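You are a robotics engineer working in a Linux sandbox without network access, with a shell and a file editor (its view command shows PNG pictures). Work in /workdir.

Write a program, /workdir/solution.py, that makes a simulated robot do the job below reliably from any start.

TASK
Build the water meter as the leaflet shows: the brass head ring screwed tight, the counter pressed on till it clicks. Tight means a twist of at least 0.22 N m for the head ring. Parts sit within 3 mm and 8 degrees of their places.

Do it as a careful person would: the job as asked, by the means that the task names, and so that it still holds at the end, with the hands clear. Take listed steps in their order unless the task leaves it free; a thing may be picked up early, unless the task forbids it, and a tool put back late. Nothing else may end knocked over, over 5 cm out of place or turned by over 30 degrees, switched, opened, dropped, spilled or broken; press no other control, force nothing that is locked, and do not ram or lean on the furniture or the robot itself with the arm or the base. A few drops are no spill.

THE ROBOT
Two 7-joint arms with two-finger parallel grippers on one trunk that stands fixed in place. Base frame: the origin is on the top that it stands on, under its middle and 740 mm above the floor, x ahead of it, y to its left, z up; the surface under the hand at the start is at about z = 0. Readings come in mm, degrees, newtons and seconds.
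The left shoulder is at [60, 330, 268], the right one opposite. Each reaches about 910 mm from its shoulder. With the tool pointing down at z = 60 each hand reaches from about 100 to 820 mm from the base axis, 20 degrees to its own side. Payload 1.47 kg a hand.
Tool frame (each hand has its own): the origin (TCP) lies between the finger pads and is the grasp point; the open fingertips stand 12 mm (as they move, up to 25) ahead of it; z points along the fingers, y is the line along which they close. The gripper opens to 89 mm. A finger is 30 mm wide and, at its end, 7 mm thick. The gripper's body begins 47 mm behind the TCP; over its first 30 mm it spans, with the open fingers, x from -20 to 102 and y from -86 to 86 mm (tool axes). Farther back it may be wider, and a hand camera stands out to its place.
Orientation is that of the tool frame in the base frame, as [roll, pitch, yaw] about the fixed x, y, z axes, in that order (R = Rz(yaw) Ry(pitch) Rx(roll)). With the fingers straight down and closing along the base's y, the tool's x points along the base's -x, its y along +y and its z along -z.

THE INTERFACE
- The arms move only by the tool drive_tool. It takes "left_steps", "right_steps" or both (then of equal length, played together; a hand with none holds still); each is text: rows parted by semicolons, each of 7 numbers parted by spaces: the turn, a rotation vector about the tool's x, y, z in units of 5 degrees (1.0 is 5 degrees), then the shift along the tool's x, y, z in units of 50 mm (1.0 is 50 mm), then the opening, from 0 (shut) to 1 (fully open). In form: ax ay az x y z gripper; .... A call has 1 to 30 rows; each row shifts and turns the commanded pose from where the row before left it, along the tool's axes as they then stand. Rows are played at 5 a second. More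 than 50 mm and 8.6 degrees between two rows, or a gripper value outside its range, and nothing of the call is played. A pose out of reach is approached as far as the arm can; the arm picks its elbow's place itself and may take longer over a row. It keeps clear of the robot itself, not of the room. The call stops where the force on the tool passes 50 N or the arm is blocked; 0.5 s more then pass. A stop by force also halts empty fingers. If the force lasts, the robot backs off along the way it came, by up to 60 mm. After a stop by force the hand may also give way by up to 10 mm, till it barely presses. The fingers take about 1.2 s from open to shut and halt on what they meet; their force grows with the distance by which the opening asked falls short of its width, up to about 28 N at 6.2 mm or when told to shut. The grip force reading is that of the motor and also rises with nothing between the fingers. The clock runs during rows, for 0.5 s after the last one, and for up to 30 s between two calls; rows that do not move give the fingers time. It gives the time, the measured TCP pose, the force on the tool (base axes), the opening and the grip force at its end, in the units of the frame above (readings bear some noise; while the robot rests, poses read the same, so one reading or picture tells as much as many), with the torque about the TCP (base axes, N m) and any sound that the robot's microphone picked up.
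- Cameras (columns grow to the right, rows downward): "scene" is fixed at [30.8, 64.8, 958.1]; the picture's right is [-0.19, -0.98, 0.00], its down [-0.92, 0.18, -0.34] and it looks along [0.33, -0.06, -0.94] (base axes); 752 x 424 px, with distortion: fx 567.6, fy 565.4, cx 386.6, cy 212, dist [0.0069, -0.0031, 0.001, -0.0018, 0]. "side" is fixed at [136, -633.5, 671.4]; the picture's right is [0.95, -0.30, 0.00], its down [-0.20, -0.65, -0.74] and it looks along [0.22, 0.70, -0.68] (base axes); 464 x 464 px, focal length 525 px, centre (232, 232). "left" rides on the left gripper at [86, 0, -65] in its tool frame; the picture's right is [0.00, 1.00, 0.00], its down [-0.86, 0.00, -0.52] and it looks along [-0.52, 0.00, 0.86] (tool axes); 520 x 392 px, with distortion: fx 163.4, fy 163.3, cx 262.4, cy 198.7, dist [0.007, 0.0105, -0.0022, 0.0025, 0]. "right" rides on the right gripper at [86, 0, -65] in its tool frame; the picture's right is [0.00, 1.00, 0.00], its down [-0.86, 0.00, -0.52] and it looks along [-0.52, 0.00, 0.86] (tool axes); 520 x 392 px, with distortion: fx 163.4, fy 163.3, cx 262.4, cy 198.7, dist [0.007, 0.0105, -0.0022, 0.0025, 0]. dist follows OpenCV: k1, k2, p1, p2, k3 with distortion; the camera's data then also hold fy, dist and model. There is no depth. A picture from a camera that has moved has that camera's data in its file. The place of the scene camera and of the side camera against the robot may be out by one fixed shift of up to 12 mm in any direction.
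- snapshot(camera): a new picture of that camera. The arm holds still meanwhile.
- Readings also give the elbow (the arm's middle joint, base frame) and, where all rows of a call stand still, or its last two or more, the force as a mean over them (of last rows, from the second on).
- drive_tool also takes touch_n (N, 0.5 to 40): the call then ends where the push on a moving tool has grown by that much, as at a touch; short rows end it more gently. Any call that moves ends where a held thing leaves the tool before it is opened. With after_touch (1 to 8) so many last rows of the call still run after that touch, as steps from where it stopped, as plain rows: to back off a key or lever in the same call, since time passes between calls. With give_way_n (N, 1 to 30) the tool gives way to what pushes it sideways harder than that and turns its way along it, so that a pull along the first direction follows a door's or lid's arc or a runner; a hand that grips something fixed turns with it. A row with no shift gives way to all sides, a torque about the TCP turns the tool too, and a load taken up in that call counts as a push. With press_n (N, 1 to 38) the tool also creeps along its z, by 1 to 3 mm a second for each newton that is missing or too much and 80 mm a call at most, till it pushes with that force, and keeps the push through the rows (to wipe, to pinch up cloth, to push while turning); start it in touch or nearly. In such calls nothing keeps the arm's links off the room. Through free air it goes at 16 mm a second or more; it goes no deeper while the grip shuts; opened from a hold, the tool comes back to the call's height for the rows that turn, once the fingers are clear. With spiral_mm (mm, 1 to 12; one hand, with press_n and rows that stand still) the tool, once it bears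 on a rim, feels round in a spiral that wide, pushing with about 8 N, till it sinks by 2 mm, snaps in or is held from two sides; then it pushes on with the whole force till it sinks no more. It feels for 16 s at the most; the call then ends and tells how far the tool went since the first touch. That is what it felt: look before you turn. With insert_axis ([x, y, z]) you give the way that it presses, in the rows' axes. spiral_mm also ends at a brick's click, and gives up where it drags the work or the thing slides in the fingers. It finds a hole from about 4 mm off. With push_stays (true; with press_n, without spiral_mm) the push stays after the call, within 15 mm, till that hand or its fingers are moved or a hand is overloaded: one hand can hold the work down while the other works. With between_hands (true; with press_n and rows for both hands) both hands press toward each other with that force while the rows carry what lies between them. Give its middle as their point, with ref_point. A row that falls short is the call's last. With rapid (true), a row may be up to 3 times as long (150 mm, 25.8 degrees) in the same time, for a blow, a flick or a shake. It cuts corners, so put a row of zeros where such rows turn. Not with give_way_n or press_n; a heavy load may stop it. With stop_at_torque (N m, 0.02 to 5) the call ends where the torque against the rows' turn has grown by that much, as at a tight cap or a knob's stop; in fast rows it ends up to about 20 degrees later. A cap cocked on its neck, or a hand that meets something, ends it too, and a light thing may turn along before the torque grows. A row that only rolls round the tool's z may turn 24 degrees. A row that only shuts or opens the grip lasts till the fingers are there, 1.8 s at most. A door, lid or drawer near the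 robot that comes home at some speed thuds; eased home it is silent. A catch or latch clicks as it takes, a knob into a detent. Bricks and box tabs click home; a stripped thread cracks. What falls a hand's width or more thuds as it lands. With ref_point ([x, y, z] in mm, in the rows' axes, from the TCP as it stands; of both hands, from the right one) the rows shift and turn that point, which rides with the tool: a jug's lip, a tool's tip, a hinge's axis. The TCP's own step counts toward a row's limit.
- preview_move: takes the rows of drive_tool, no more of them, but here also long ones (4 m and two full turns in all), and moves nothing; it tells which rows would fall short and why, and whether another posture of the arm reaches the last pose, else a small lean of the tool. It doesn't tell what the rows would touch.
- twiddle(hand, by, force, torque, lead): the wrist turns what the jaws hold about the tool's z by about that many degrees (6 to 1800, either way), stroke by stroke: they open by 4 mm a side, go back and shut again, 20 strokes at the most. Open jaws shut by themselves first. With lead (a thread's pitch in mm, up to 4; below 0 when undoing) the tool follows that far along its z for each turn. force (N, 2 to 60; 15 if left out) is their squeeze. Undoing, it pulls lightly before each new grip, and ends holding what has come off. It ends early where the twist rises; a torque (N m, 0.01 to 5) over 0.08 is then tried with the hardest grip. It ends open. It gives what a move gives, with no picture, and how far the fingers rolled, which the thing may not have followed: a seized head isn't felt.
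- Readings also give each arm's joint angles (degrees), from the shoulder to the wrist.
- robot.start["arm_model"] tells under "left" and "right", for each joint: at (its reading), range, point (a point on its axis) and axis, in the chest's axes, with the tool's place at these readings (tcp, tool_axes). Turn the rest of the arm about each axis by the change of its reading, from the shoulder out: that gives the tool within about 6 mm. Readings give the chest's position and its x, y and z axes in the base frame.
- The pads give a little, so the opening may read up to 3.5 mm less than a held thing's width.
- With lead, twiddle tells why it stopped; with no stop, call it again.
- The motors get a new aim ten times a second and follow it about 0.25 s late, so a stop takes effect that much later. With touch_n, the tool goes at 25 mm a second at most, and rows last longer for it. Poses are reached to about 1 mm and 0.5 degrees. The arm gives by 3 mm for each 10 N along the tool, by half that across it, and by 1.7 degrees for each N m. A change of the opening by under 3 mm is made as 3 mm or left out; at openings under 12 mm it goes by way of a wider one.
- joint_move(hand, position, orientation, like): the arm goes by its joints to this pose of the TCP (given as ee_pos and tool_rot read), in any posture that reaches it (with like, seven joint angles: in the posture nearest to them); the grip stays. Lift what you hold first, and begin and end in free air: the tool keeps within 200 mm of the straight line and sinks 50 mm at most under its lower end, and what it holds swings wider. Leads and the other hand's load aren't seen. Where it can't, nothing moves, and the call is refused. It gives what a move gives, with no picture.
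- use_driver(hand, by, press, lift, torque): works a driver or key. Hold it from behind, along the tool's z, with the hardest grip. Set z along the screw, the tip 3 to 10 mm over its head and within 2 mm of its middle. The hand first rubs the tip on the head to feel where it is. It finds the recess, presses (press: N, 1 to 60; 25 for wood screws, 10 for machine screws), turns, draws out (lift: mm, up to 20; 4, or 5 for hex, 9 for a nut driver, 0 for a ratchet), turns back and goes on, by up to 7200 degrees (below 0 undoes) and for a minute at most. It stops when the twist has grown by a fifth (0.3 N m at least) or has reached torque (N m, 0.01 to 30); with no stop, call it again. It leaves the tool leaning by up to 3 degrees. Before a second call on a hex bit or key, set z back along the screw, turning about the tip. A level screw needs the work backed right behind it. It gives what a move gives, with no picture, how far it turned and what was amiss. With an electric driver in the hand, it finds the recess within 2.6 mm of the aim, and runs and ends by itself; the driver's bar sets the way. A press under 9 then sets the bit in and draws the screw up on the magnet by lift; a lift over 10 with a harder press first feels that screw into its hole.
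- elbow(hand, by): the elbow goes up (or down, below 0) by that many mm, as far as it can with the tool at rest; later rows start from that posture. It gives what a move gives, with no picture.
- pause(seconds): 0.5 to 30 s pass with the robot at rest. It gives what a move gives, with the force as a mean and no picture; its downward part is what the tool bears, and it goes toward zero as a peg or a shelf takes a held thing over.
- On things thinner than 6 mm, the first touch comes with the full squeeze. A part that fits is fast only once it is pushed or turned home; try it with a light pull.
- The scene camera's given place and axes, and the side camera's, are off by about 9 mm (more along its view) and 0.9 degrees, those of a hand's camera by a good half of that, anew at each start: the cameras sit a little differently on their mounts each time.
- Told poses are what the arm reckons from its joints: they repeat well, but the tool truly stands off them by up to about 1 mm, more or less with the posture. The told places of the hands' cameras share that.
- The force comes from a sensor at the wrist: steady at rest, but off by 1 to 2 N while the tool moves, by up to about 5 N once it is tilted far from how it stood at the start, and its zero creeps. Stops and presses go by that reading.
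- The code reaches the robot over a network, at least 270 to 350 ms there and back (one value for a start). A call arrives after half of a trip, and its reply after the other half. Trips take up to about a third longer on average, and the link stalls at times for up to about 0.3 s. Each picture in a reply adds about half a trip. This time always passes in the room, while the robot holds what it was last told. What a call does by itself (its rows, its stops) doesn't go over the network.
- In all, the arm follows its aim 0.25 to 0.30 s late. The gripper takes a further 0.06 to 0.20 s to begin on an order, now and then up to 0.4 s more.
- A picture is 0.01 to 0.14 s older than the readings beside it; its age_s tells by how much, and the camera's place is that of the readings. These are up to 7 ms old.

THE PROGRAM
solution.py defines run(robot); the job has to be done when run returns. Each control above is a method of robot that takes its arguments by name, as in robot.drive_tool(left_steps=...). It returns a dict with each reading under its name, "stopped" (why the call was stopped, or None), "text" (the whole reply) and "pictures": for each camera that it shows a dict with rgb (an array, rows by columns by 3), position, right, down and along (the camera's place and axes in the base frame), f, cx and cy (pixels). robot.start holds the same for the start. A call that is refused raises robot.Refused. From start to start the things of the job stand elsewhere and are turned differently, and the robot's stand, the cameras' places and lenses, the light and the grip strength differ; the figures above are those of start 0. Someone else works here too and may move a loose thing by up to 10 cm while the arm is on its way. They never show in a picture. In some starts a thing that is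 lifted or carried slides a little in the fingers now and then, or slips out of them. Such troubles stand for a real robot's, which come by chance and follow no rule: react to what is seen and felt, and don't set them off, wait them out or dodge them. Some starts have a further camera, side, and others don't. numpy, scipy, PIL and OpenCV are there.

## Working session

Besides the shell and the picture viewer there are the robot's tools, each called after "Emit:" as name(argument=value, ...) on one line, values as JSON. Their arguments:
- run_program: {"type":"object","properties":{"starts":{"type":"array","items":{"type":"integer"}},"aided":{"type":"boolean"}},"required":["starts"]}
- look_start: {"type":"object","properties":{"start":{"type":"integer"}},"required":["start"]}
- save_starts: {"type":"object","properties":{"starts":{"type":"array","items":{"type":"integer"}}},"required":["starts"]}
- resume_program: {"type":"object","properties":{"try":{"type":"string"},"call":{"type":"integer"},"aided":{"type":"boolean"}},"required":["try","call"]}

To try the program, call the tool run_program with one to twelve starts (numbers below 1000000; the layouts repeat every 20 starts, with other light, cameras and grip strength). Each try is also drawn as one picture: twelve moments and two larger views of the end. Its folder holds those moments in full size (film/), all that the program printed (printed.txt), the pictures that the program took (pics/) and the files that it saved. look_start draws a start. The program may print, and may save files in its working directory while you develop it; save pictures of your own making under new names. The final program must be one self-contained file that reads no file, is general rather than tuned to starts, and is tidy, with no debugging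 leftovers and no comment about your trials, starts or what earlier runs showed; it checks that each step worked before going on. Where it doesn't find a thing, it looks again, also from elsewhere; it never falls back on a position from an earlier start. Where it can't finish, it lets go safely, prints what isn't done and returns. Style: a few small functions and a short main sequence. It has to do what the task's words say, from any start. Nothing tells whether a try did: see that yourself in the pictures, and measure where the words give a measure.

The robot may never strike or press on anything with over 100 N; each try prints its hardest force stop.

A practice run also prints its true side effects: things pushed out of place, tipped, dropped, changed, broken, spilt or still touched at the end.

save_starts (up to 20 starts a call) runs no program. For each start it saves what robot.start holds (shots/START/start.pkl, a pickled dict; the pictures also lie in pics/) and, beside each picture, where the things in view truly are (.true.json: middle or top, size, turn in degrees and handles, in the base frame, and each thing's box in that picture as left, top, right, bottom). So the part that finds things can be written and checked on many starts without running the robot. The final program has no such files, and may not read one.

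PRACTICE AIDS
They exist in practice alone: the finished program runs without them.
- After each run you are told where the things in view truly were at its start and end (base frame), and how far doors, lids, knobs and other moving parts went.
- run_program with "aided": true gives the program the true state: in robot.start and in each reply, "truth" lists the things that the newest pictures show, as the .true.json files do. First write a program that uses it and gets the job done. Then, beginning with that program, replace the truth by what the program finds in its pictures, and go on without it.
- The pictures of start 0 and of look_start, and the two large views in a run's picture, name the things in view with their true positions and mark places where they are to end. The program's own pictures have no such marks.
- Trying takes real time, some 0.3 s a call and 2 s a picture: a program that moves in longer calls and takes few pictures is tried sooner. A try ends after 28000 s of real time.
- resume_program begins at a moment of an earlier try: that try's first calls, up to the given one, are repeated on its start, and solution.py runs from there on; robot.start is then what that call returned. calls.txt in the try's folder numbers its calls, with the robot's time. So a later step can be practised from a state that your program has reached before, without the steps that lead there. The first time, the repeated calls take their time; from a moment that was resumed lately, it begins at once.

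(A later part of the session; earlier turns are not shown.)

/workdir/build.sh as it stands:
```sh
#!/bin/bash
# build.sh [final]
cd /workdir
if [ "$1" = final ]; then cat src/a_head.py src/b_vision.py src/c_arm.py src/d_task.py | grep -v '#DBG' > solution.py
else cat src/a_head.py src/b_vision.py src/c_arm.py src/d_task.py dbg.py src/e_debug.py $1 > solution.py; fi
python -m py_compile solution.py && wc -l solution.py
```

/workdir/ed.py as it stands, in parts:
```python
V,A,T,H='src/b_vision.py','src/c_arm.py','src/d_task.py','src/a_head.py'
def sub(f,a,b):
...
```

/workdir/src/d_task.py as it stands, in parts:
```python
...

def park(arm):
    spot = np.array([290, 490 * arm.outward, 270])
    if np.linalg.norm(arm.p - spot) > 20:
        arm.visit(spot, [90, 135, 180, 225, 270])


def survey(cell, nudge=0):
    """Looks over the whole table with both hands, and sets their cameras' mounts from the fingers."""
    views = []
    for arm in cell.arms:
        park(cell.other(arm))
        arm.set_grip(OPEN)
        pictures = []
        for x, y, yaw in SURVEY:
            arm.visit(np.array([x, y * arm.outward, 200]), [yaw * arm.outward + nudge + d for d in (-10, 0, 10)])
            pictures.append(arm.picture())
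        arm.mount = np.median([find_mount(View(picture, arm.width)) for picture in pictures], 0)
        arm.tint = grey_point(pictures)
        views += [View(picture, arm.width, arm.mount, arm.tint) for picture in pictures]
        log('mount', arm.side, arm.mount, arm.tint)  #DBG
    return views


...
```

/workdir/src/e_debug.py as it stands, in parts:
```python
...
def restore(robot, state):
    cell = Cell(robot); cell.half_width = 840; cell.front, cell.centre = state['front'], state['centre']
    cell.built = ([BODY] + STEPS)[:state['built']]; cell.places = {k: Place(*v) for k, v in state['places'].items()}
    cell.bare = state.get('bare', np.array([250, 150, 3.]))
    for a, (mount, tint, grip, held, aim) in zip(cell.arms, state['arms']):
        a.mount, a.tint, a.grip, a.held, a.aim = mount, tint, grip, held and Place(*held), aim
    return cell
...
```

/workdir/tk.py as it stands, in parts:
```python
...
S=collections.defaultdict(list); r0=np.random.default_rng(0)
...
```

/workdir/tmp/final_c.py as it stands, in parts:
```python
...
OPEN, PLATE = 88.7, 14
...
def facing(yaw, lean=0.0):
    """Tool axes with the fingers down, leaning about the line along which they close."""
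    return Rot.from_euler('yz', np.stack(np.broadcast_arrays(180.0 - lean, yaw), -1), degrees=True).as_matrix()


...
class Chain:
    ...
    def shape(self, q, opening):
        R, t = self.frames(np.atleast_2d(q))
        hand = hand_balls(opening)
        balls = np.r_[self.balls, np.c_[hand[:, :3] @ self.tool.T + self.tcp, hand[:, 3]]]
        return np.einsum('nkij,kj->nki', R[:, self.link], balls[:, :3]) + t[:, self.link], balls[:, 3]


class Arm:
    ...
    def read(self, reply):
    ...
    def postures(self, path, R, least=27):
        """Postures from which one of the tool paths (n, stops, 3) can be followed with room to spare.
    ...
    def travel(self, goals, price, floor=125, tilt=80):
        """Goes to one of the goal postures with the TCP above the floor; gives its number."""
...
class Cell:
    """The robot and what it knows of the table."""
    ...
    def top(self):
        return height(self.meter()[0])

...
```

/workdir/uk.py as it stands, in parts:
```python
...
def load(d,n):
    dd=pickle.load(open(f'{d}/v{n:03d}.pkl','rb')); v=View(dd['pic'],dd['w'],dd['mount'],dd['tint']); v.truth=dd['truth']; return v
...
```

```bash
cd /workdir && cat runs/109_start2/printed.txt; sed -E 's/ +/ /g; s/stopped in row [0-9]+ \((left|right) hand\): //' runs/109_start2/log.txt | cut -c1-190 | tail -75
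```

```text
Setback: SCENE.
Setback: the strainer basket is not to be found.
Setback: a place is out of reach.
Setback: a place is out of reach.
Setback: a place is out of reach.
Setback: a place is out of reach.
Setback: a place is out of reach.
Setback: a place is out of reach.
Setback: a place is out of reach.
Setback: a place is out of reach.
Setback: a place is out of reach.
Setback: a place is out of reach.
Not done: strainer basket, measuring chamber, impeller, chamber cover, sealing ring, head ring, counter
v015 find strainer q 0.41 p [ 48.6 -392.7 40.1] t 179 err [ -51.6 -489.1 5.5] tt 90
v016 find strainer q 1.26 p [ 195.1 -220.4 24.8] t 91 err [ 98.2 -332.7 6.6] tt 90
v016 find strainer q 1.14 p [-109.9 -450.9 25.9] t 90 err [-193.6 -543.4 7.9] tt 90
v016 find strainer q 0.67 p [ -17.4 -310.8 26.1] t 100 err [-113.1 -422.6 5.3] tt 90
refused [-131. -89. -22. 172. -21. 97. 50.] [32.84] True
v017 find strainer q 1.48 p [-66.9 69.2 22.7] t 86 err [-150.4 -24.7 5.8] tt 90
v017 find strainer q 0.97 p [446.6 38.9 27.7] t 97 err [332.4 -48.7 7.8] tt 90
v017 find strainer q 0.40 p [432.2 -9. 8.3] t 18 err [ 333. -110. 6.1] tt 90
refused [-157. -56. -14. 172. -17. 88. -8.] [32.72] True
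v018 find strainer q 0.93 p [357.1 13.4 1.8] t 12 err [260.6 -81.8 0.1] tt 90
v018 find strainer q 0.89 p [ 195.8 -274.5 19.3] t 92 err [ 92.2 -386.8 0.9] tt 90
v018 find strainer q 0.75 p [ -83.4 -373.6 17.3] t 90 err [-199.7 -472.9 -0.7] tt 90
v018 find strainer q 0.57 p [282.9 37.5 23.7] t 85 err [172.1 -45.8 7.2] tt 90
v018 find strainer q 0.52 p [203.4 18.4 4.6] t 16 err [108.1 -77. 2.5] tt 90
mount left [ 3.9 6.15 -0.77 -0.14 -0.06 -0.35] [-0. 0.07]
mount right [-2.9 2.39 11.27 -0.04 -0.19 0.21] [0. 0.06]
v019 find strainer q 0.80 p [ -36.3 -298.3 36.8] t 176 err [-137.4 -394.6 2.2] tt 90
v019 find strainer q 0.75 p [ -12.6 -319.5 -1.2] t 7 err [-110.6 -414.7 -2.7] tt 90
v019 find strainer q 0.66 p [ 5.6 -344.2 3.6] t 18 err [ -95.7 -435.3 1.4] tt 90
v019 find strainer q 0.47 p [-39.2 44.1 7.5] t 14 err [-141.4 -48.6 5.7] tt 90
v020 find strainer q 1.38 p [401.6 88.3 8.6] t 25 err [306.7 -12.4 5.7] tt 90
v020 find strainer q 1.11 p [405.4 56.2 1.1] t 16 err [309.8 -41.1 -0.9] tt 90
v020 find strainer q 0.65 p [ 399.3 -231.6 5.2] t 16 err [ 303.9 -327. 3.2] tt 90
v020 find strainer q 0.61 p [ 184.2 -226.7 37.6] t 158 err [ 79.1 -319.3 4.1] tt 90
v020 find strainer q 0.59 p [ 34.7 -294. 21.6] t 99 err [ -62.9 -373.8 1. ] tt 90
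v020 find strainer q 0.53 p [ 387.9 -287.6 -0.4] t 17 err [ 283.4 -385.1 -2.4] tt 90
v020 find strainer q 0.47 p [ 404.4 -326.1 23.9] t 84 err [ 316.7 -411. 7.8] tt 90
v020 find strainer q 0.41 p [397.5 -42.7 17.6] t 92 err [ 307.5 -152. -1.1] tt 90
refused [-123. -102. -45. 171. -37. 113. 63.] [28.62] True
v021 find strainer q 1.01 p [441.6 -97.5 -0.5] t 15 err [ 345.9 -193.4 -2.4] tt 90
v021 find strainer q 0.93 p [439.2 194.1 27.1] t 94 err [340.8 114.7 7.9] tt 90
v021 find strainer q 0.90 p [ 368.8 -185.7 -0.9] t 15 err [ 272.2 -284.2 -2.8] tt 90
v021 find strainer q 0.83 p [412.5 193.1 -0.6] t 16 err [317. 97.7 -2.6] tt 90
v021 find strainer q 0.72 p [267.3 44.4 0.1] t 18 err [172.4 -52.6 -2.1] tt 90
v021 find strainer q 0.70 p [233.3 63.9 7.7] t 18 err [128.4 -33.9 5.5] tt 90
v021 find strainer q 0.68 p [-19.1 290. 21.7] t 97 err [-112.5 209.2 1.8] tt 90
v022 find strainer q 1.21 p [-29.8 47.1 28. ] t 98 err [-146.3 -49.2 7.7] tt 90
v022 find strainer q 0.94 p [303.8 327.6 17.1] t 90 err [198.1 216. -1. ] tt 90
v022 find strainer q 0.58 p [ 14. 349.1 21.4] t 105 err [-101.6 249.1 -0.9] tt 90
v022 find strainer q 0.55 p [ 68.5 129.7 13.8] t 74 err [-15.8 31. 0.5] tt 90
v022 find strainer q 0.55 p [-92.9 347.3 20.8] t 79 err [-176.6 251.2 6.1] tt 90
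v023 find strainer q 0.82 p [ 150.3 -380.2 17. ] t 90 err [ 51.1 -459.6 -1. ] tt 90
v023 find strainer q 0.81 p [ 194.5 -353.1 25.1] t 96 err [ 86.6 -434.5 5.3] tt 90
v023 find strainer q 0.80 p [ 107.5 -395.4 23.6] t 89 err [ 0.5 -476.3 5.8] tt 90
v023 find strainer q 0.51 p [216.3 32.9 35.9] t 89 err [128.7 -74.2 18.3] tt 90
v023 find strainer q 0.44 p [-107.1 -600.5 22.2] t 90 err [-191.2 -691.6 4. ] tt 90
v024 find strainer q 0.81 p [ -99.1 -692. 24.6] t 95 err [-183.4 -793.2 5. ] tt 90
v024 find strainer q 0.78 p [ -12.1 -661.8 24.2] t 85 err [-127.2 -750.8 7.6] tt 90
v024 find strainer q 0.71 p [ -57.6 -677.4 21.5] t 93 err [-142.6 -780.5 2.7] tt 90
v024 find strainer q 0.66 p [ -10.6 -683. 31.2] t 161 err [-105.5 -777.2 -2.6] tt 90
v024 find strainer q 0.63 p [ 98.6 -308.4 21.1] t 100 err [ 14.4 -408.5 0.2] tt 90
v024 find strainer q 0.60 p [ 112.4 -273.5 0.6] t 25 err [ 7.3 -374.5 -2.3] tt 90
v024 find strainer q 0.48 p [ -12.3 -627. 39. ] t 169 err [-114.4 -725.6 4.7] tt 90
STUCK the strainer basket is not to be found
== mark build strainer basket 665.0 MB 304
refused [ -77. 86. -143. 153. 33. 134. -13.] [34.27] True
STUCK a place is out of reach
== mark build strainer basket 687.3 MB 304
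STUCK a place is out of reach
== mark build strainer basket 687.3 MB 304
STUCK a place is out of reach
== mark build strainer basket 687.3 MB 304
STUCK a place is out of reach
== mark build strainer basket 687.3 MB 304
STUCK a place is out of reach
== mark build strainer basket 687.3 MB 304
STUCK a place is out of reach
== mark build strainer basket 687.3 MB 304
STUCK a place is out of reach
== mark build strainer basket 687.3 MB 304
STUCK a place is out of reach
== mark build strainer basket 687.3 MB 304
STUCK a place is out of reach
== mark build strainer basket 687.3 MB 304
STUCK a place is out of reach
```

```bash
cd /workdir && ls runs/109_start2/state*; sed -E 's/ +/ /g; s/stopped in row [0-9]+ \((left|right) hand\): //' runs/109_start2/log.txt | grep -v " find " | cut -c1-190 | head -50; python - <<'E'
import pickle, numpy as np
np.set_printoptions(suppress=True, precision=1, linewidth=200)
s=pickle.load(open('runs/109_start2/state_build_0_687.pkl','rb'))
print(s['front'], s['centre'], s['bare'], s['q'], [a[4][0] for a in s['arms']], {k:v[0] for k,v in s['places'].items()})
E
```

```text
runs/109_start2/state_build_0_139.pkl
runs/109_start2/state_build_0_46.pkl
runs/109_start2/state_build_0_665.pkl
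runs/109_start2/state_build_0_687.pkl
runs/109_start2/state_grip_0_105.pkl
runs/109_start2/state_grip_0_220.pkl
mount left [ 3.76 6.33 -0.66 -0.03 0.03 -0.35] [-0.01 0.08]
mount right [-3.01 2.41 11.31 -0.05 -0.12 0.19] [0. 0.06]
v000 survey body q 1.53 p [267.4 -68. 3. ] t 0 err [ 0.4 -4. 3. ] tt 0
v000 survey counter q 2.47 p [ 341.9 -243.2 3. ] t 0 err [-1.1 1.8 -1.8] tt 0
v000 survey head ring q 2.74 p [ 381. -359.4 3. ] t 0 err [-1. 0.6 -1.9] tt 0
v000 survey sealing r q 2.06 p [ 272.1 -259.2 3. ] t 0 err [ 1.1 -1.2 -2.1] tt 0
v000 survey chamber c q 2.20 p [409.8 132.2 3. ] t 0 err [ 0.8 -1.8 -1.9] tt 0
v000 survey impeller q 1.56 p [93.4 96.6 3. ] t 0 err [ 2.4 -1.4 2.4] tt 0
v000 survey measuring q 1.34 p [316.6 73.9 3. ] t 0 err [-0.4 -3.1 -2.1] tt 0
v000 survey strainer q 1.75 p [270.3 210.4 3. ] t 0 err [-0.7 0.4 -2.4] tt 0
== mark build strainer basket 45.7 MB 270
approach left tried 1 trouble 223.0 936.0 price -227.0 [-0. 0. -1.] [ -0. -0. -24.21] room [109.14] [ 74. -32. -41. 161. -28. 49. 37.] 51.0
v003 level strainer q 1.52 p [268.1 212.6 -0.6] t 0 err [-2.9 2.6 -5.9] tt 0 [1.74 1.67] 1.08
down [-0.3 0.5 -0.1]
v004 level strainer q 1.65 p [270.9 209.9 5.1] t 0 err [-0.1 -0.1 -0.3] tt 0 [1.46 1.56 1.79] 1.01
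== mark grip strainer basket 104.7 MB 270
 posture [-28. 30. 20. 4. 26. -34. -21.] 1.0
SCENE drop strainer basket [33. 64. 21.]
 true dropped ([46.0, 71.0, 18.0], [-4.0, 41.0], 90) tcp [119.1 113.5 75.7] w 46.8 0.1
STUCK SCENE
== mark build strainer basket 139.3 MB 270
v005 seated strainer q 0.05 p [264.9 -71. 20.2] t 0 err [ 218.9 -142. 18.8] tt 90
 open -0.0015379618665468389 0.02186802629149639
v008 rests strainer q 1.41 p [32.5 62.1 19.7] t 91 err [0.4 0.3 1.4] tt 90 3 [ 0.83 0.55 -0.02]
approach left tried 6 trouble 1127.0 4127.0 price 4422.0 [-0.59 -0.39 -0.71] [ -0. -0. -19.3] room [84.39] [ 96. -102. -97. 165. -60. 80. -65.] 999.0
v010 level strainer q 1.30 p [31.7 62. 19.8] t 91 err [-0.4 0.1 1.6] tt 90 [1.66 0.89] 1.05
 * 209.5 left [61.1 80.5 36.8] w 52.9 F [-0.1, 1.0, 1.3] "touch
 * 212.3 left [59.6 79.9 35.5] w 52.9 F [-0.5, 1.0, 1.3] "touch
down [0.1 0.2 0.7]
v011 level strainer q 1.18 p [31.7 61.9 20. ] t 91 err [-0.4 0. 1.8] tt 90 [1.66 0.9 0.89] 1.03
== mark grip strainer basket 219.6 MB 270
 * 231.8 left [100.9 106.4 39.5] w 35.6 F [0.4, 0.8, 1.0] "touch
 * 234.3 left [100.7 107.1 39.3] w 35.6 F [0.4, 1.2, -0.2] "touch
 true release ([88.0, 98.0, 25.0], [2.0, 47.0], 91) tcp [100.7 107.1 39.4] w 35.6 28.1
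mount left [ 4.08 6.06 -0.79 -0.19 -0.13 -0.35] [-0. 0.07]
mount right [-2.87 2.41 11.31 -0.04 -0.17 0.21] [0. 0.06]
refused [-131. -89. -22. 172. -21. 97. 50.] [32.84] True
refused [-157. -56. -14. 172. -17. 88. -8.] [32.72] True
mount left [ 3.9 6.15 -0.77 -0.14 -0.06 -0.35] [-0. 0.07]
mount right [-2.9 2.39 11.27 -0.04 -0.19 0.21] [0. 0.06]
refused [-123. -102. -45. 171. -37. 113. 63.] [28.62] True
STUCK the strainer basket is not to be found
== mark build strainer basket 665.0 MB 304
refused [ -77. 86. -143. 153. 33. 134. -13.] [34.27] True
STUCK a place is out of reach
== mark build strainer basket 687.3 MB 304
STUCK a place is out of reach
== mark build strainer basket 687.3 MB 304
STUCK a place is out of reach
== mark build strainer basket 687.3 MB 304
444.80868953760825 [267.4 -68.    0. ] [160. 168.   3.] [array([-156.2,   57. ,  140.3,  141.8,  -32.5,   88.4,   45.5]), array([  50.7,   87.9, -135.9,  137.1,   51.8,  117.5,   -7. ])] [array([290., 490., 270.]), array([ 290., -490.,  270.])] {'counter': array([ 341.9, -243.2,    3. ]), 'head ring': array([ 381. , -359.4,    3. ]), 'sealing ring': array([ 272.1, -259.2,    3. ]), 'chamber cover': array([409.8, 132.2,   3. ]), 'impeller': array([93.4, 96.6,  3. ]), 'measuring chamber': array([316.6,  73.9,   3. ]), 'strainer basket': array([31.7, 61.9, 20. ])}
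```

```bash
cd /workdir && ./build.sh && cat > t_park.py <<'E'
import pickle, glob, numpy as np, types
import solution as S
st=pickle.load(open('shots/2/start.pkl','rb'))
robot=types.SimpleNamespace(start=st)
s=pickle.load(open('runs/109_start2/state_build_0_687.pkl','rb'))
cell=S.restore(robot,s)
for a,q in zip(cell.arms,s['q']): a.q=q
L,Rr=cell.arms
for a in cell.arms:
    X,r=a.chain.shape(a.q,88); i=np.argmin(X[0,:,1]*a.outward); print(a.side,'innermost',X[0,i].round(), a.chain.link[i])
R=S.facing(S.YAWS); path=np.tile(cell.centre+S.UP*[[[cell.top()+75],[cell.top()+75]]],(len(R),1,1))
print('hover postures',len(L.postures(path,R)[0]))
Rr.q=np.array(st['right_joint angles']); spot=np.array([290,-490,270.])
Rp=S.facing(np.arange(90,271,45.)); q,k,price=Rr.postures(np.tile(spot,(5,1,1)),Rp)
inner=(Rr.chain.shape(q,88)[0][...,1]*Rr.outward).min(1); print(np.sort(inner).round())
Rr.q=q[np.argmax(inner)]; print('hover postures',len(L.postures(path,R)[0]))
# parked postures in earlier runs
out=[]
for f in glob.glob('runs/*/state_*.pkl'):
    s=pickle.load(open(f,'rb'))
    if 'q' not in s: continue
    for a,q,arm in zip(cell.arms,s['q'],s['arms']):
        if np.linalg.norm(arm[4][0]-[290,490*a.outward,270])<20:
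            out.append(((a.chain.shape(q,88)[0][0,:,1]*a.outward).min().round(), f.split('/')[1], a.side))
out=sorted(set(out)); print(len(out), out[:25]); print(np.percentile([o[0] for o in out],[1,5,25,50,75]))
E
python t_park.py; cp tmp/final_c.py solution.py
```

```text
1367 solution.py
left innermost [ 54. 316. 268.] 1
right innermost [233. -97. 365.] 3
hover postures 0
[ 89.  90.  94.  94.  95.  96.  98. 100. 103. 108. 109. 111. 112. 129. 134. 134. 138. 140. 141. 149. 152. 155. 168. 168. 168. 168. 180. 199. 200. 206. 210. 211. 219. 222. 223. 228. 230. 231. 231.
 237. 239. 241. 242. 243. 243. 244. 244. 244. 245. 245. 246. 248. 248. 248. 248. 249. 249. 249. 253. 253. 254. 254. 254. 255. 255. 256. 256. 257. 257. 257. 258. 258. 259. 259. 260. 261. 262. 262.
 266. 268. 273. 273. 274. 275. 275. 278. 290. 292. 300. 316. 316. 317. 318. 318. 318. 319. 320. 321. 321. 324. 324. 326. 326. 329. 329. 329. 329.]
hover postures 588
321 [(np.float64(91.0), '073_start103', 'left'), (np.float64(94.0), '073_start101', 'left'), (np.float64(97.0), '109_start2', 'right'), (np.float64(98.0), '071_start16', 'left'), (np.float64(98.0), '093_start14', 'left'), (np.float64(109.0), '102_start202', 'left'), (np.float64(115.0), '079_start3', 'left'), (np.float64(124.0), '079_start1', 'right'), (np.float64(126.0), '076_start117', 'left'), (np.float64(141.0), '071_start2', 'left'), (np.float64(141.0), '103_start109', 'left'), (np.float64(154.0), '079_start1', 'right'), (np.float64(154.0), '103_start109', 'left'), (np.float64(156.0), '073_start103', 'right'), (np.float64(157.0), '079_start1', 'right'), (np.float64(159.0), '079_start0', 'right'), (np.float64(160.0), '101_start234', 'left'), (np.float64(161.0), '079_start0', 'right'), (np.float64(163.0), '103_start236', 'left'), (np.float64(166.0),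 '079_start0', 'left'), (np.float64(186.0), '079_start3', 'right'), (np.float64(187.0), '072_start9', 'left'), (np.float64(188.0), '071_start9', 'right'), (np.float64(188.0), '103_start210', 'right'), (np.float64(189.0), '069_start9', 'right')]
[ 98. 160. 228. 243. 244.]
```

```bash
cd /workdir && cp -r src tmp/src_bak11 && python - <<'E'
p='src/d_task.py'; s=open(p).read()
old=s[s.index('def park(arm):'):s.index('def survey(')]
new='''def park(arm):
    """Takes the hand, and the elbow too, out of the other arm's way."""
    spot, R = np.array([290, 490 * arm.outward, 270]), facing(np.arange(90, 271, 45))
    if np.linalg.norm(arm.p - spot) > 20:
        q, _, price = arm.postures(np.tile(spot, (len(R), 1, 1)), R)
        aside = (arm.chain.shape(q, OPEN)[0][..., 1] * arm.outward).min(1)
        arm.travel(q, price + 10 * np.maximum(220 - aside, 0))


'''
open(p,'w').write(s.replace(old,new))
E
sed -E 's/ +/ /g; s/stopped in row [0-9]+ \((left|right) hand\): //' runs/109_start8/log.txt | grep -v " find " | cut -c1-250 | tail -42
```

```text
v107 level chamber c q 1.71 p [141.5 325.9 -0.2] t 0 err [ 0.5 -0.1 -0.1] tt 0 [1.69 1.71] 1.01
down [13. 0. 13.5]
STUCK the fingers met something on the way to the chamber cover
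== mark build chamber cover 1655.9 MB 292
v108 seated chamber c q 0.16 p [362.4 -20.3 60.9] t 0 err [ 221.4 -346.3 61. ] tt 0
mount left [-0.52 2.47 9.33 -0.14 -0.18 0.3 ] [ 0.07 -0.03]
mount right [ 2.79 -1.57 -1.38 -0.15 0.09 -0.55] [ 0.06 -0.01]
v111 rests chamber c q 1.30 p [140.1 325.1 -0.2] t 3 err [-0.3 -1. -0.1] tt 0 3 [ 0.04 -0.01 1. ]
approach left tried 6 trouble 1696.0 5133.0 price 4349.0 [-0.71 0. -0.71] [ -0. -0. -23.55] room [98.53] [ 95. -94. -85. 139. -48. 120. -113.] 56.0
v113 level chamber c q 1.71 p [141.7 325.7 0.7] t 0 err [ 0.7 -0.3 0.8] tt 0 [1.58 1.83] 1.02
down [12.3 0.1 12.5]
STUCK the fingers met something on the way to the chamber cover
== mark build chamber cover 1811.3 MB 292
v114 seated chamber c q 0.11 p [362.6 -23.2 53.1] t 0 err [ 221.6 -349.2 53.2] tt 0
v117 rests chamber c q 1.37 p [140.2 325. -0.1] t 2 err [-0.4 -1.1 -0. ] tt 0 3 [ 0.03 -0.01 1. ]
approach left tried 6 trouble 1644.0 5622.0 price 4821.0 [-0.71 0. -0.71] [ -0. -0. -23.55] room [98.71] [ 93. -82. -87. 140. -45. 111. -121.] 56.0
v119 level chamber c q 1.73 p [141.6 325.6 0.5] t 0 err [ 0.6 -0.4 0.6] tt 0 [1.69 1.79] 1.03
down [12.4 -0. 12.3]
STUCK the fingers met something on the way to the chamber cover
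== mark build chamber cover 1891.1 MB 292
v120 seated chamber c q 0.09 p [364.4 -20.8 55. ] t 0 err [ 223.4 -346.8 55.1] tt 0
v123 rests chamber c q 1.28 p [140. 325.3 -0.3] t 2 err [-0.4 -0.9 -0.2] tt 0 3 [ 0.04 -0.02 1. ]
approach left tried 6 trouble 1669.0 6175.0 price 5395.0 [-0.71 0. -0.71] [ -0. -0. -23.55] room [98.23] [ 92. -53. -90. 143. -34. 94. -138.] 57.0
v125 level chamber c q 1.74 p [141.8 325.7 0.8] t 0 err [ 0.8 -0.3 0.9] tt 0 [1.69 1.75] 1.02
down [12.3 0.6 12.4]
STUCK the fingers met something on the way to the chamber cover
== mark build chamber cover 1970.8 MB 292
v126 seated chamber c q 0.11 p [360.6 -25.9 56.8] t 0 err [ 219.6 -351.9 56.9] tt 0
v129 rests chamber c q 1.38 p [140. 325.3 -0.4] t 3 err [-0.3 -0.8 -0.3] tt 0 3 [ 0.05 -0.01 1. ]
approach left tried 6 trouble 1708.0 6726.0 price 5926.0 [-0.71 0. -0.71] [ -0. -0. -23.56] room [99.] [ 92. -72. -88. 141. -42. 105. -127.] 56.0
v131 level chamber c q 1.76 p [141.7 325.7 0.2] t 0 err [ 0.7 -0.3 0.3] tt 0 [1.79 1.75] 1.04
down [13. -0.7 12.7]
STUCK the fingers met something on the way to the chamber cover
== mark build chamber cover 2050.8 MB 292
v132 seated chamber c q 0.12 p [362.3 -25.3 56.6] t 0 err [ 221.3 -351.3 56.7] tt 0
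mount left [-0.55 2.55 9.33 -0.11 -0.15 0.33] [ 0.07 -0.03]
mount right [ 2.77 -2.04 -1.27 -0.42 0.09 -0.55] [ 0.06 -0.01]
v135 rests chamber c q 1.36 p [139.8 325.1 -0.3] t 3 err [-0.4 -1. -0.2] tt 0 3 [ 0.06 -0. 1. ]
approach left tried 6 trouble 1877.0 7045.0 price 6271.0 [-0.71 0. -0.71] [ -0. -0. -23.57] room [98.63] [ 91. -38. -90. 144. -25. 87. -149.] 58.0
v137 level chamber c q 1.69 p [141.6 326. -0.2] t 0 err [ 0.6 -0. -0.1] tt 0 [1.67 1.72] 1.03
down [12.9 -0.2 12.9]
STUCK the fingers met something on the way to the chamber cover
```

```bash
cd /workdir && ./build.sh final && awk 'length>120' solution.py | wc -l && grep -n -E "DBG|log\(|compare\(|mark\(|truly\(|open\(|pickle|truth" solution.py | grep -v "np.log\|log_colours" ; python -m pyflakes solution.py 2>/dev/null; cp solution.py tmp/final_d.py; diff tmp/final_c.py tmp/final_d.py | grep -c '^[<>]'; cat > t_park2.py <<'E'
import pickle, numpy as np, types
import solution as S
for n in (0,2,7):
    st=pickle.load(open(f'shots/{n}/start.pkl','rb'))
    cell=S.Cell(types.SimpleNamespace(start=st))
    for arm in cell.arms:
        def follow(way, arm=arm):
            q=way[-1]; print(n, arm.side, 'legs', len(way)-1, 'aside', (arm.chain.shape(q,88)[0][...,1]*arm.outward).min().round(), q.round()); return True
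        arm.follow=follow; arm.rise=lambda *a,**k: None
        S.park(arm)
s=pickle.load(open('runs/109_start2/state_build_0_665.pkl','rb'))
cell=S.Cell(types.SimpleNamespace(start=pickle.load(open('shots/2/start.pkl','rb')))); cell.front,cell.centre,cell.half_width=s['front'],s['centre'],840
for a,q,t in zip(cell.arms,s['q'],s['arms']): a.q,a.p=q,t[4][0]
arm=cell.arms[1]; print(arm.q, arm.p)
def follow(way):
    q=way[-1]; print('staged: legs', len(way)-1, 'aside', (arm.chain.shape(q,88)[0][...,1]*arm.outward).min().round(), q.round()); return True
arm.follow=follow; arm.rise=lambda *a,**k: None
for _ in range(3): S.park(arm)
E
python t_park2.py
```

```text
1278 solution.py
0
70
0 left legs 1 aside 244.0 [ 12. -50. -33. 143. -25.  83. -98.]
0 right legs 1 aside 242.0 [   6.  -47.  -30.  143.  -22.   81. -102.]
2 left legs 1 aside 244.0 [ 12. -50. -34. 143. -26.  83. -98.]
2 right legs 1 aside 243.0 [   9.  -49.  -32.  143.  -24.   82. -100.]
7 left legs 1 aside 242.0 [   6.  -47.  -30.  143.  -22.   81. -102.]
7 right legs 1 aside 244.0 [ 11. -50. -33. 143. -25.  83. -98.]
[-146.1   48.5 -162.9  168.8    6.    82.   -19.2] [ 151.23907183 -244.41373813  135.        ]
staged: legs 6 aside 236.0 [ -4. -44. -23. 144. -16.  78.  27.]
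staged: legs 8 aside 238.0 [ -2. -44. -24. 143. -17.  79. -17.]
staged: legs 7 aside 232.0 [ -7. -43. -21. 144. -15.  78. -64.]
```

Emit:
run_program(starts=[240,241,242,243,244,245,246,247,248,249], aided=false)

```text
start 240: the program ran to its end; ended at 1007 s after 523 calls; force stops 0; side effects: none; picture: runs/113_start240/film.png
truly, at the start (base frame, mm): water meter body middle [340.0, -20.0, 22.0], turned -6.0 degrees; strainer basket middle [168.0, 192.0, 17.0], turned -122.0 degrees; measuring chamber middle [401.0, 205.0, 26.0], turned 39.0 degrees; impeller middle [259.0, 354.0, 24.0], turned 165.0 degrees; chamber cover middle [359.0, 323.0, 18.0], turned 143.0 degrees; sealing ring middle [150.0, -196.0, 4.0], turned -17.0 degrees; head ring middle [334.0, -249.0, 22.0], turned -119.0 degrees; counter middle [327.0, -329.0, 17.0], turned 171.0 degrees; meter insert tray middle [320.0, 220.0, 6.0], turned -90.0 degrees; water meter leaflet middle [607.0, 82.0, 133.0], turned -87.0 degrees; meter head tray middle [362.0, -283.0, 6.0], turned -97.0 degrees
truly, at the end (base frame, mm): water meter body middle [340.0, -20.0, 22.0], turned -6.0 degrees; strainer basket middle [340.0, -20.0, 36.0], turned 171.0 degrees; measuring chamber middle [340.0, -19.0, 42.0], turned -9.0 degrees; impeller middle [340.0, -19.0, 50.0], turned 95.0 degrees; chamber cover middle [340.0, -20.0, 70.0], turned 72.0 degrees; sealing ring middle [340.0, -20.0, 48.0], turned -111.0 degrees; head ring middle [340.0, -20.0, 54.0], turned -57.0 degrees; counter middle [340.0, -20.0, 83.0], turned -140.0 degrees; meter head tray middle [362.0, -283.0, 6.0], turned -97.0 degrees; meter insert tray middle [320.0, 220.0, 6.0], turned -90.0 degrees
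Setback: the strainer basket slipped out.
The meter is built.

start 241: the program ran to its end; ended at 1017 s after 526 calls; force stops 0; side effects: none; picture: runs/113_start241/film.png
truly, at the start (base frame, mm): water meter body middle [256.0, 232.0, 22.0], turned 167.0 degrees; strainer basket middle [62.0, 460.0, 17.0], turned -57.0 degrees; measuring chamber middle [290.0, 374.0, 26.0], turned -134.0 degrees; impeller middle [182.0, 406.0, 29.0], turned 47.0 degrees; chamber cover middle [411.0, 353.0, 13.0], turned 132.0 degrees; sealing ring middle [220.0, 9.0, 9.0], turned 20.0 degrees; head ring middle [299.0, -141.0, 22.0], turned 161.0 degrees; counter middle [377.0, -123.0, 17.0], turned 27.0 degrees; meter insert tray middle [270.0, 470.0, 6.0], turned -90.0 degrees; meter head tray middle [289.0, -55.0, 6.0], turned -81.0 degrees; water meter leaflet middle [562.0, 254.0, 133.0], turned -93.0 degrees
truly, at the end (base frame, mm): water meter body middle [256.0, 232.0, 22.0], turned 167.0 degrees; strainer basket middle [256.0, 231.0, 36.0], turned -77.0 degrees; measuring chamber middle [255.0, 231.0, 42.0], turned 137.0 degrees; impeller middle [255.0, 231.0, 50.0], turned 161.0 degrees; chamber cover middle [255.0, 231.0, 70.0], turned 112.0 degrees; sealing ring middle [256.0, 231.0, 48.0], turned -74.0 degrees; head ring middle [256.0, 232.0, 54.0], turned -111.0 degrees; counter middle [255.0, 231.0, 83.0], turned -2.0 degrees; meter insert tray middle [270.0, 470.0, 6.0], turned -90.0 degrees; water meter leaflet middle [562.0, 254.0, 133.0], turned -93.0 degrees
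Setback: the impeller slipped out.
The meter is built.

start 242: the program ran to its end; ended at 676 s after 337 calls; force stops 0; side effects: none; picture: runs/113_start242/film.png
truly, at the start (base frame, mm): water meter body middle [267.0, -64.0, 22.0], turned 94.0 degrees; strainer basket middle [271.0, 210.0, 22.0], turned 70.0 degrees; measuring chamber middle [317.0, 77.0, 26.0], turned -71.0 degrees; impeller middle [91.0, 98.0, 24.0], turned 140.0 degrees; chamber cover middle [409.0, 134.0, 18.0], turned -121.0 degrees; sealing ring middle [271.0, -258.0, 9.0], turned -96.0 degrees; head ring middle [382.0, -360.0, 22.0], turned -116.0 degrees; counter middle [343.0, -245.0, 17.0], turned -22.0 degrees; meter head tray middle [313.0, -318.0, 6.0], turned -96.0 degrees; water meter leaflet middle [578.0, 21.0, 133.0], turned -85.0 degrees; meter insert tray middle [320.0, 170.0, 6.0], turned -90.0 degrees
truly, at the end (base frame, mm): water meter body middle [268.0, -64.0, 22.0], turned 94.0 degrees; strainer basket middle [268.0, -64.0, 36.0], turned 38.0 degrees; measuring chamber middle [268.0, -65.0, 42.0], turned -92.0 degrees; impeller middle [268.0, -65.0, 50.0], turned -81.0 degrees; chamber cover middle [268.0, -64.0, 70.0], turned -89.0 degrees; sealing ring middle [267.0, -64.0, 48.0], turned -158.0 degrees; head ring middle [268.0, -64.0, 54.0], turned -84.0 degrees; counter middle [268.0, -64.0, 83.0], turned 27.0 degrees; meter head tray middle [313.0, -318.0, 6.0], turned -96.0 degrees; meter insert tray middle [320.0, 170.0, 6.0], turned -90.0 degrees
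The meter is built.

start 243: the program ran to its end; ended at 1003 s after 521 calls; force stops 0; side effects: none; picture: runs/113_start243/film.png
truly, at the start (base frame, mm): water meter body middle [353.0, -117.0, 22.0], turned -163.0 degrees; strainer basket middle [279.0, 51.0, 22.0], turned -88.0 degrees; measuring chamber middle [340.0, 121.0, 26.0], turned -20.0 degrees; impeller middle [119.0, 46.0, 24.0], turned -71.0 degrees; chamber cover middle [393.0, 5.0, 18.0], turned -138.0 degrees; sealing ring middle [255.0, -316.0, 9.0], turned -55.0 degrees; head ring middle [375.0, -395.0, 22.0], turned -26.0 degrees; counter middle [294.0, -438.0, 17.0], turned -49.0 degrees; meter insert tray middle [325.0, 107.0, 6.0], turned -88.0 degrees; water meter leaflet middle [615.0, -215.0, 133.0], turned -87.0 degrees; meter head tray middle [313.0, -386.0, 6.0], turned -91.0 degrees
truly, at the end (base frame, mm): water meter body middle [353.0, -116.0, 22.0], turned -163.0 degrees; strainer basket middle [354.0, -116.0, 36.0], turned -101.0 degrees; measuring chamber middle [353.0, -117.0, 42.0], turned -63.0 degrees; impeller middle [353.0, -116.0, 50.0], turned -76.0 degrees; chamber cover middle [354.0, -116.0, 70.0], turned -141.0 degrees; sealing ring middle [353.0, -117.0, 48.0], turned -93.0 degrees; head ring middle [353.0, -116.0, 54.0], turned 26.0 degrees; counter middle [354.0, -116.0, 83.0], turned 10.0 degrees; meter head tray middle [313.0, -386.0, 6.0], turned -91.0 degrees
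Setback: the impeller slipped out.
Setback: the sealing ring slipped out.
The meter is built.

start 244: the program ran to its end; ended at 1173 s after 612 calls; force stops 0; side effects: none; picture: runs/113_start244/film.png
truly, at the start (base frame, mm): water meter body middle [267.0, -13.0, 22.0], turned -165.0 degrees; strainer basket middle [181.0, 300.0, 22.0], turned 56.0 degrees; measuring chamber middle [275.0, 214.0, 26.0], turned -22.0 degrees; impeller middle [-20.0, 202.0, 24.0], turned 165.0 degrees; chamber cover middle [300.0, 124.0, 18.0], turned -112.0 degrees; sealing ring middle [36.0, -222.0, 4.0], turned 47.0 degrees; head ring middle [333.0, -210.0, 22.0], turned 38.0 degrees; counter middle [253.0, -361.0, 17.0], turned 31.0 degrees; water meter leaflet middle [513.0, -85.0, 133.0], turned -93.0 degrees; meter insert tray middle [245.0, 213.0, 6.0], turned -89.0 degrees; meter head tray middle [280.0, -281.0, 6.0], turned -91.0 degrees
truly, at the end (base frame, mm): water meter body middle [267.0, -13.0, 22.0], turned -165.0 degrees; strainer basket middle [267.0, -12.0, 36.0], turned 96.0 degrees; measuring chamber middle [266.0, -12.0, 42.0], turned -56.0 degrees; impeller middle [266.0, -11.0, 50.0], turned -137.0 degrees; chamber cover middle [267.0, -12.0, 70.0], turned -130.0 degrees; sealing ring middle [267.0, -12.0, 48.0], turned -46.0 degrees; head ring middle [267.0, -13.0, 54.0], turned -52.0 degrees; counter middle [267.0, -12.0, 83.0], turned 119.0 degrees; meter head tray middle [280.0, -281.0, 6.0], turned -91.0 degrees; meter insert tray middle [245.0, 213.0, 6.0], turned -89.0 degrees
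Setback: the impeller slipped out.
The meter is built.

start 245: the program ran to its end; ended at 1396 s after 725 calls; force stops 0; side effects: none; picture: runs/113_start245/film.png
truly, at the start (base frame, mm): water meter body middle [267.0, -72.0, 22.0], turned -34.0 degrees; strainer basket middle [129.0, 239.0, 17.0], turned -65.0 degrees; measuring chamber middle [281.0, 209.0, 26.0], turned -171.0 degrees; impeller middle [227.0, 238.0, 29.0], turned -73.0 degrees; chamber cover middle [312.0, 134.0, 18.0], turned 110.0 degrees; sealing ring middle [161.0, -328.0, 9.0], turned -107.0 degrees; head ring middle [242.0, -224.0, 22.0], turned 109.0 degrees; counter middle [279.0, -381.0, 17.0], turned 77.0 degrees; meter insert tray middle [286.0, 162.0, 6.0], turned -89.0 degrees; water meter leaflet middle [553.0, -119.0, 133.0], turned -94.0 degrees; meter head tray middle [241.0, -313.0, 6.0], turned -93.0 degrees
truly, at the end (base frame, mm): water meter body middle [265.0, -72.0, 22.0], turned -39.0 degrees; strainer basket middle [265.0, -72.0, 36.0], turned 140.0 degrees; measuring chamber middle [264.0, -73.0, 42.0], turned -166.0 degrees; impeller middle [264.0, -72.0, 50.0], turned -7.0 degrees; chamber cover middle [265.0, -72.0, 70.0], turned 58.0 degrees; sealing ring middle [265.0, -72.0, 48.0], turned 124.0 degrees; head ring middle [265.0, -72.0, 54.0], turned 130.0 degrees; counter middle [265.0, -72.0, 83.0], turned 136.0 degrees; meter head tray middle [241.0, -313.0, 6.0], turned -93.0 degrees; meter insert tray middle [286.0, 162.0, 6.0], turned -89.0 degrees
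Setback: the measuring chamber has moved.
Setback: the measuring chamber slipped out.
Setback: the measuring chamber slipped out.
Setback: the sealing ring has shifted in the fingers.
The meter is built.

start 246: the program ran to its end; ended at 989 s after 538 calls; force stops 0; side effects: none; picture: runs/113_start246/film.png
truly, at the start (base frame, mm): water meter body middle [200.0, -50.0, 22.0], turned -172.0 degrees; strainer basket middle [38.0, 195.0, 17.0], turned -140.0 degrees; measuring chamber middle [302.0, 303.0, 26.0], turned 110.0 degrees; impeller middle [231.0, 215.0, 29.0], turned 13.0 degrees; chamber cover middle [336.0, 214.0, 18.0], turned -166.0 degrees; sealing ring middle [34.0, -219.0, 4.0], turned -31.0 degrees; head ring middle [321.0, -209.0, 22.0], turned -88.0 degrees; counter middle [218.0, -174.0, 17.0], turned 136.0 degrees; meter insert tray middle [295.0, 207.0, 6.0], turned -83.0 degrees; water meter leaflet middle [572.0, 13.0, 133.0], turned -89.0 degrees; meter head tray middle [278.0, -260.0, 6.0], turned -88.0 degrees
truly, at the end (base frame, mm): water meter body middle [200.0, -50.0, 22.0], turned -172.0 degrees; strainer basket middle [201.0, -50.0, 36.0], turned -64.0 degrees; measuring chamber middle [201.0, -50.0, 42.0], turned 64.0 degrees; impeller middle [200.0, -50.0, 50.0], turned 75.0 degrees; chamber cover middle [200.0, -50.0, 70.0], turned -98.0 degrees; sealing ring middle [201.0, -50.0, 48.0], turned -102.0 degrees; head ring middle [200.0, -50.0, 54.0], turned -133.0 degrees; counter middle [200.0, -50.0, 83.0], turned -164.0 degrees; meter head tray middle [278.0, -260.0, 6.0], turned -88.0 degrees; meter insert tray middle [295.0, 207.0, 6.0], turned -83.0 degrees
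Setback: the strainer basket slipped out.
Setback: the measuring chamber has moved.
Setback: the chamber cover slipped out.
The meter is built.

start 247: the program ran to its end; ended at 784 s after 415 calls; force stops 0; side effects: none; picture: runs/113_start247/film.png
truly, at the start (base frame, mm): water meter body middle [237.0, -16.0, 22.0], turned -165.0 degrees; strainer basket middle [66.0, 159.0, 17.0], turned 66.0 degrees; measuring chamber middle [409.0, 270.0, 26.0], turned 180.0 degrees; impeller middle [135.0, 155.0, 24.0], turned -84.0 degrees; chamber cover middle [421.0, 189.0, 18.0], turned 83.0 degrees; sealing ring middle [238.0, -233.0, 9.0], turned -108.0 degrees; head ring middle [397.0, -273.0, 22.0], turned -100.0 degrees; counter middle [345.0, -377.0, 17.0], turned -166.0 degrees; meter insert tray middle [330.0, 209.0, 6.0], turned -86.0 degrees; water meter leaflet middle [601.0, 75.0, 133.0], turned -93.0 degrees; meter head tray middle [323.0, -285.0, 6.0], turned -73.0 degrees
truly, at the end (base frame, mm): water meter body middle [237.0, -16.0, 22.0], turned -165.0 degrees; strainer basket middle [237.0, -16.0, 36.0], turned 75.0 degrees; measuring chamber middle [236.0, -16.0, 42.0], turned -131.0 degrees; chamber cover middle [237.0, -16.0, 70.0], turned 106.0 degrees; sealing ring middle [237.0, -16.0, 48.0], turned -146.0 degrees; head ring middle [237.0, -16.0, 54.0], turned -123.0 degrees; counter middle [237.0, -16.0, 83.0], turned -108.0 degrees; meter head tray middle [323.0, -285.0, 6.0], turned -73.0 degrees; meter insert tray middle [330.0, 209.0, 6.0], turned -86.0 degrees
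Setback: the sealing ring has moved.
The meter is built.

start 248: the program ran to its end; ended at 967 s after 511 calls; force stops 0; side effects: none; picture: runs/113_start248/film.png
truly, at the start (base frame, mm): water meter body middle [363.0, -23.0, 22.0], turned 136.0 degrees; strainer basket middle [192.0, 197.0, 17.0], turned 6.0 degrees; measuring chamber middle [357.0, 264.0, 26.0], turned -149.0 degrees; impeller middle [274.0, 244.0, 29.0], turned 39.0 degrees; chamber cover middle [424.0, 144.0, 18.0], turned -119.0 degrees; sealing ring middle [211.0, -253.0, 9.0], turned -120.0 degrees; head ring middle [365.0, -311.0, 22.0], turned 111.0 degrees; counter middle [301.0, -395.0, 17.0], turned 92.0 degrees; meter insert tray middle [351.0, 245.0, 6.0], turned -92.0 degrees; water meter leaflet middle [613.0, 59.0, 133.0], turned -92.0 degrees; meter head tray middle [297.0, -299.0, 6.0], turned -79.0 degrees
truly, at the end (base frame, mm): water meter body middle [363.0, -23.0, 22.0], turned 136.0 degrees; strainer basket middle [363.0, -24.0, 36.0], turned 13.0 degrees; measuring chamber middle [363.0, -23.0, 42.0], turned 164.0 degrees; impeller middle [363.0, -23.0, 50.0], turned 86.0 degrees; chamber cover middle [363.0, -22.0, 70.0], turned -172.0 degrees; sealing ring middle [362.0, -24.0, 48.0], turned 131.0 degrees; head ring middle [363.0, -23.0, 54.0], turned 29.0 degrees; counter middle [363.0, -22.0, 83.0], turned -169.0 degrees; meter head tray middle [297.0, -299.0, 6.0], turned -79.0 degrees; meter insert tray middle [351.0, 245.0, 6.0], turned -92.0 degrees
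The meter is built.

start 249: the program ran to its end; ended at 820 s after 434 calls; force stops 0; side effects: none; picture: runs/113_start249/film.png
truly, at the start (base frame, mm): water meter body middle [262.0, -160.0, 22.0], turned -179.0 degrees; strainer basket middle [81.0, 108.0, 17.0], turned 79.0 degrees; measuring chamber middle [220.0, 69.0, 26.0], turned 15.0 degrees; impeller middle [173.0, 37.0, 29.0], turned 81.0 degrees; chamber cover middle [284.0, 15.0, 18.0], turned -132.0 degrees; head ring middle [297.0, -463.0, 22.0], turned 103.0 degrees; counter middle [246.0, -379.0, 17.0], turned -112.0 degrees; water meter leaflet middle [515.0, -164.0, 133.0], turned -89.0 degrees; meter head tray middle [237.0, -449.0, 6.0], turned -95.0 degrees; meter insert tray middle [210.0, 38.0, 6.0], turned -90.0 degrees
truly, at the end (base frame, mm): water meter body middle [262.0, -160.0, 22.0], turned -179.0 degrees; strainer basket middle [261.0, -160.0, 36.0], turned -112.0 degrees; measuring chamber middle [262.0, -160.0, 42.0], turned 8.0 degrees; impeller middle [262.0, -159.0, 50.0], turned 90.0 degrees; chamber cover middle [261.0, -160.0, 70.0], turned -162.0 degrees; head ring middle [262.0, -160.0, 54.0], turned -172.0 degrees; counter middle [261.0, -160.0, 83.0], turned -22.0 degrees; meter head tray middle [237.0, -449.0, 6.0], turned -95.0 degrees; water meter leaflet middle [515.0, -164.0, 133.0], turned -89.0 degrees
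Setback: the fingers met something on the way to the sealing ring.
The meter is built.
```

```bash
cd /workdir && cat sq.py fl.py; ls runs/113_start247 runs/113_start249 | head -30; ls runs/113_start247/pics | wc -l; grep -n -E "snapshot|twiddle" runs/113_start247/calls.txt | tr '\n' ';' | cut -c1-2500; echo; grep -n -E "snapshot|twiddle" runs/113_start249/calls.txt | tr '\n' ';' | cut -c1-2500
```

```text
# sq.py RUN from to : hand pictures, cropped round the fingers
import sys,glob,cv2,numpy as np
tiles=[]
for f in sorted(glob.glob(f'runs/{sys.argv[1]}/pics/*_left.png')+glob.glob(f'runs/{sys.argv[1]}/pics/*_right.png')):
    n=int(f.split('/')[-1].split('_')[0])
    if int(sys.argv[2])<=n<=int(sys.argv[3]):
        im=(255*(cv2.imread(f)[110:310,162:362]/255.)**.65).astype(np.uint8).copy(); cv2.putText(im,str(n),(2,12),0,.45,(0,255,255),1); tiles.append(im)
while len(tiles)%8: tiles.append(0*tiles[0])
cv2.imwrite('tmp/a.png',np.vstack([np.hstack(tiles[i:i+8]) for i in range(0,len(tiles),8)]))
# fl.py RUN : first and last film frames of each start
import sys,glob,cv2,numpy as np
tiles=[]
for d in sorted(glob.glob(f'runs/{sys.argv[1]}_start*')):
    f=sorted(glob.glob(d+'/film/*.png')); pair=[cv2.resize(cv2.imread(x),(376,212),interpolation=cv2.INTER_AREA) for x in (f[0],f[-1])]
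    im=np.hstack(pair); cv2.putText(im,d[-3:],(2,14),0,.5,(0,255,255),1); tiles.append(im)
while len(tiles)%2: tiles.append(0*tiles[0])
cv2.imwrite('tmp/a.png',np.vstack([np.hstack(tiles[i:i+2]) for i in range(0,len(tiles),2)]))
runs/113_start247:
calls.txt
film
film.png
pics
printed.txt
solution.py

runs/113_start249:
calls.txt
film
film.png
pics
printed.txt
solution.py
126
9:9 13.3 s snapshot;12:12 17.3 s snapshot;15:15 21.7 s snapshot;19:19 26.5 s snapshot;24:24 35.0 s snapshot;27:27 39.0 s snapshot;30:30 43.4 s snapshot;33:33 47.2 s snapshot;40:40 84.2 s snapshot;51:51 105.9 s snapshot;54:54 109.2 s snapshot;61:61 119.7 s snapshot;70:70 134.1 s snapshot;84:84 155.4 s snapshot;100:100 181.8 s snapshot;105:105 192.3 s snapshot;108:108 195.6 s snapshot;121:121 213.4 s snapshot;129:129 227.7 s snapshot;139:139 244.7 s snapshot;153:153 266.2 s snapshot;157:157 272.5 s snapshot;160:160 275.8 s snapshot;167:167 286.6 s snapshot;176:176 301.0 s snapshot;194:194 328.8 s snapshot;197:197 333.0 s snapshot;201:201 340.1 s snapshot;204:204 343.4 s snapshot;211:211 354.0 s snapshot;218:218 367.2 s snapshot;226:226 381.1 s snapshot;235:235 395.3 s snapshot;240:240 404.7 s snapshot;243:243 408.1 s snapshot;250:250 418.8 s snapshot;256:256 430.2 s snapshot;259:259 435.6 s snapshot;263:263 442.4 s snapshot;267:267 448.9 s snapshot;270:270 452.1 s snapshot;283:283 470.0 s snapshot;291:291 484.3 s snapshot;306:306 507.1 s snapshot;309:309 512.5 s snapshot;312:312 517.9 s snapshot;316:316 524.2 s snapshot;319:319 527.5 s snapshot;326:326 538.5 s snapshot;333:333 552.6 s snapshot;344:344 574.0 s snapshot;348:348 580.1 s snapshot;353:353 654.2 s twiddle;354:354 677.3 s twiddle;360:360 685.9 s snapshot;364:364 692.7 s snapshot;367:367 696.0 s snapshot;382:382 716.2 s snapshot;391:391 733.7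 s snapshot;402:402 760.9 s snapshot;406:406 766.8 s snapshot;

9:9 15.0 s snapshot;12:12 19.5 s snapshot;15:15 24.8 s snapshot;18:18 28.8 s snapshot;23:23 35.9 s snapshot;26:26 40.1 s snapshot;29:29 44.6 s snapshot;32:32 48.5 s snapshot;37:37 80.6 s snapshot;43:43 91.0 s snapshot;46:46 94.4 s snapshot;61:61 114.9 s snapshot;73:73 136.4 s snapshot;81:81 151.0 s snapshot;93:93 170.5 s snapshot;97:97 176.4 s snapshot;100:100 179.8 s snapshot;111:111 195.2 s snapshot;119:119 208.4 s snapshot;130:130 227.8 s snapshot;144:144 247.8 s snapshot;148:148 254.5 s snapshot;151:151 257.9 s snapshot;156:156 266.2 s snapshot;164:164 279.6 s snapshot;172:172 295.5 s snapshot;175:175 299.6 s snapshot;179:179 305.9 s snapshot;182:182 309.3 s snapshot;189:189 320.2 s snapshot;196:196 332.4 s snapshot;204:204 346.4 s snapshot;212:212 359.2 s snapshot;217:217 371.4 s snapshot;220:220 374.9 s snapshot;232:232 396.6 s snapshot;235:235 401.9 s snapshot;240:240 412.2 s snapshot;245:245 424.0 s snapshot;248:248 427.5 s snapshot;255:255 438.5 s snapshot;267:267 459.4 s snapshot;279:279 479.2 s snapshot;282:282 484.5 s snapshot;295:295 510.2 s snapshot;298:298 515.6 s snapshot;317:317 549.5 s snapshot;320:320 554.9 s snapshot;324:324 562.0 s snapshot;328:328 568.1 s snapshot;331:331 571.5 s snapshot;346:346 592.3 s snapshot;355:355 609.7 s snapshot;366:366 632.2 s snapshot;370:370 638.1 s snapshot;375:375 719.4 s twiddle;381:381 728.5 s snapshot;385:385 736.7 s snapshot;388:388 740.1 s snapshot;403:403 761.1 s snapshot;412:412 777.8 s snapshot;421:421 795.3 s snapshot;425:425 801.7 s snapshot;
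```

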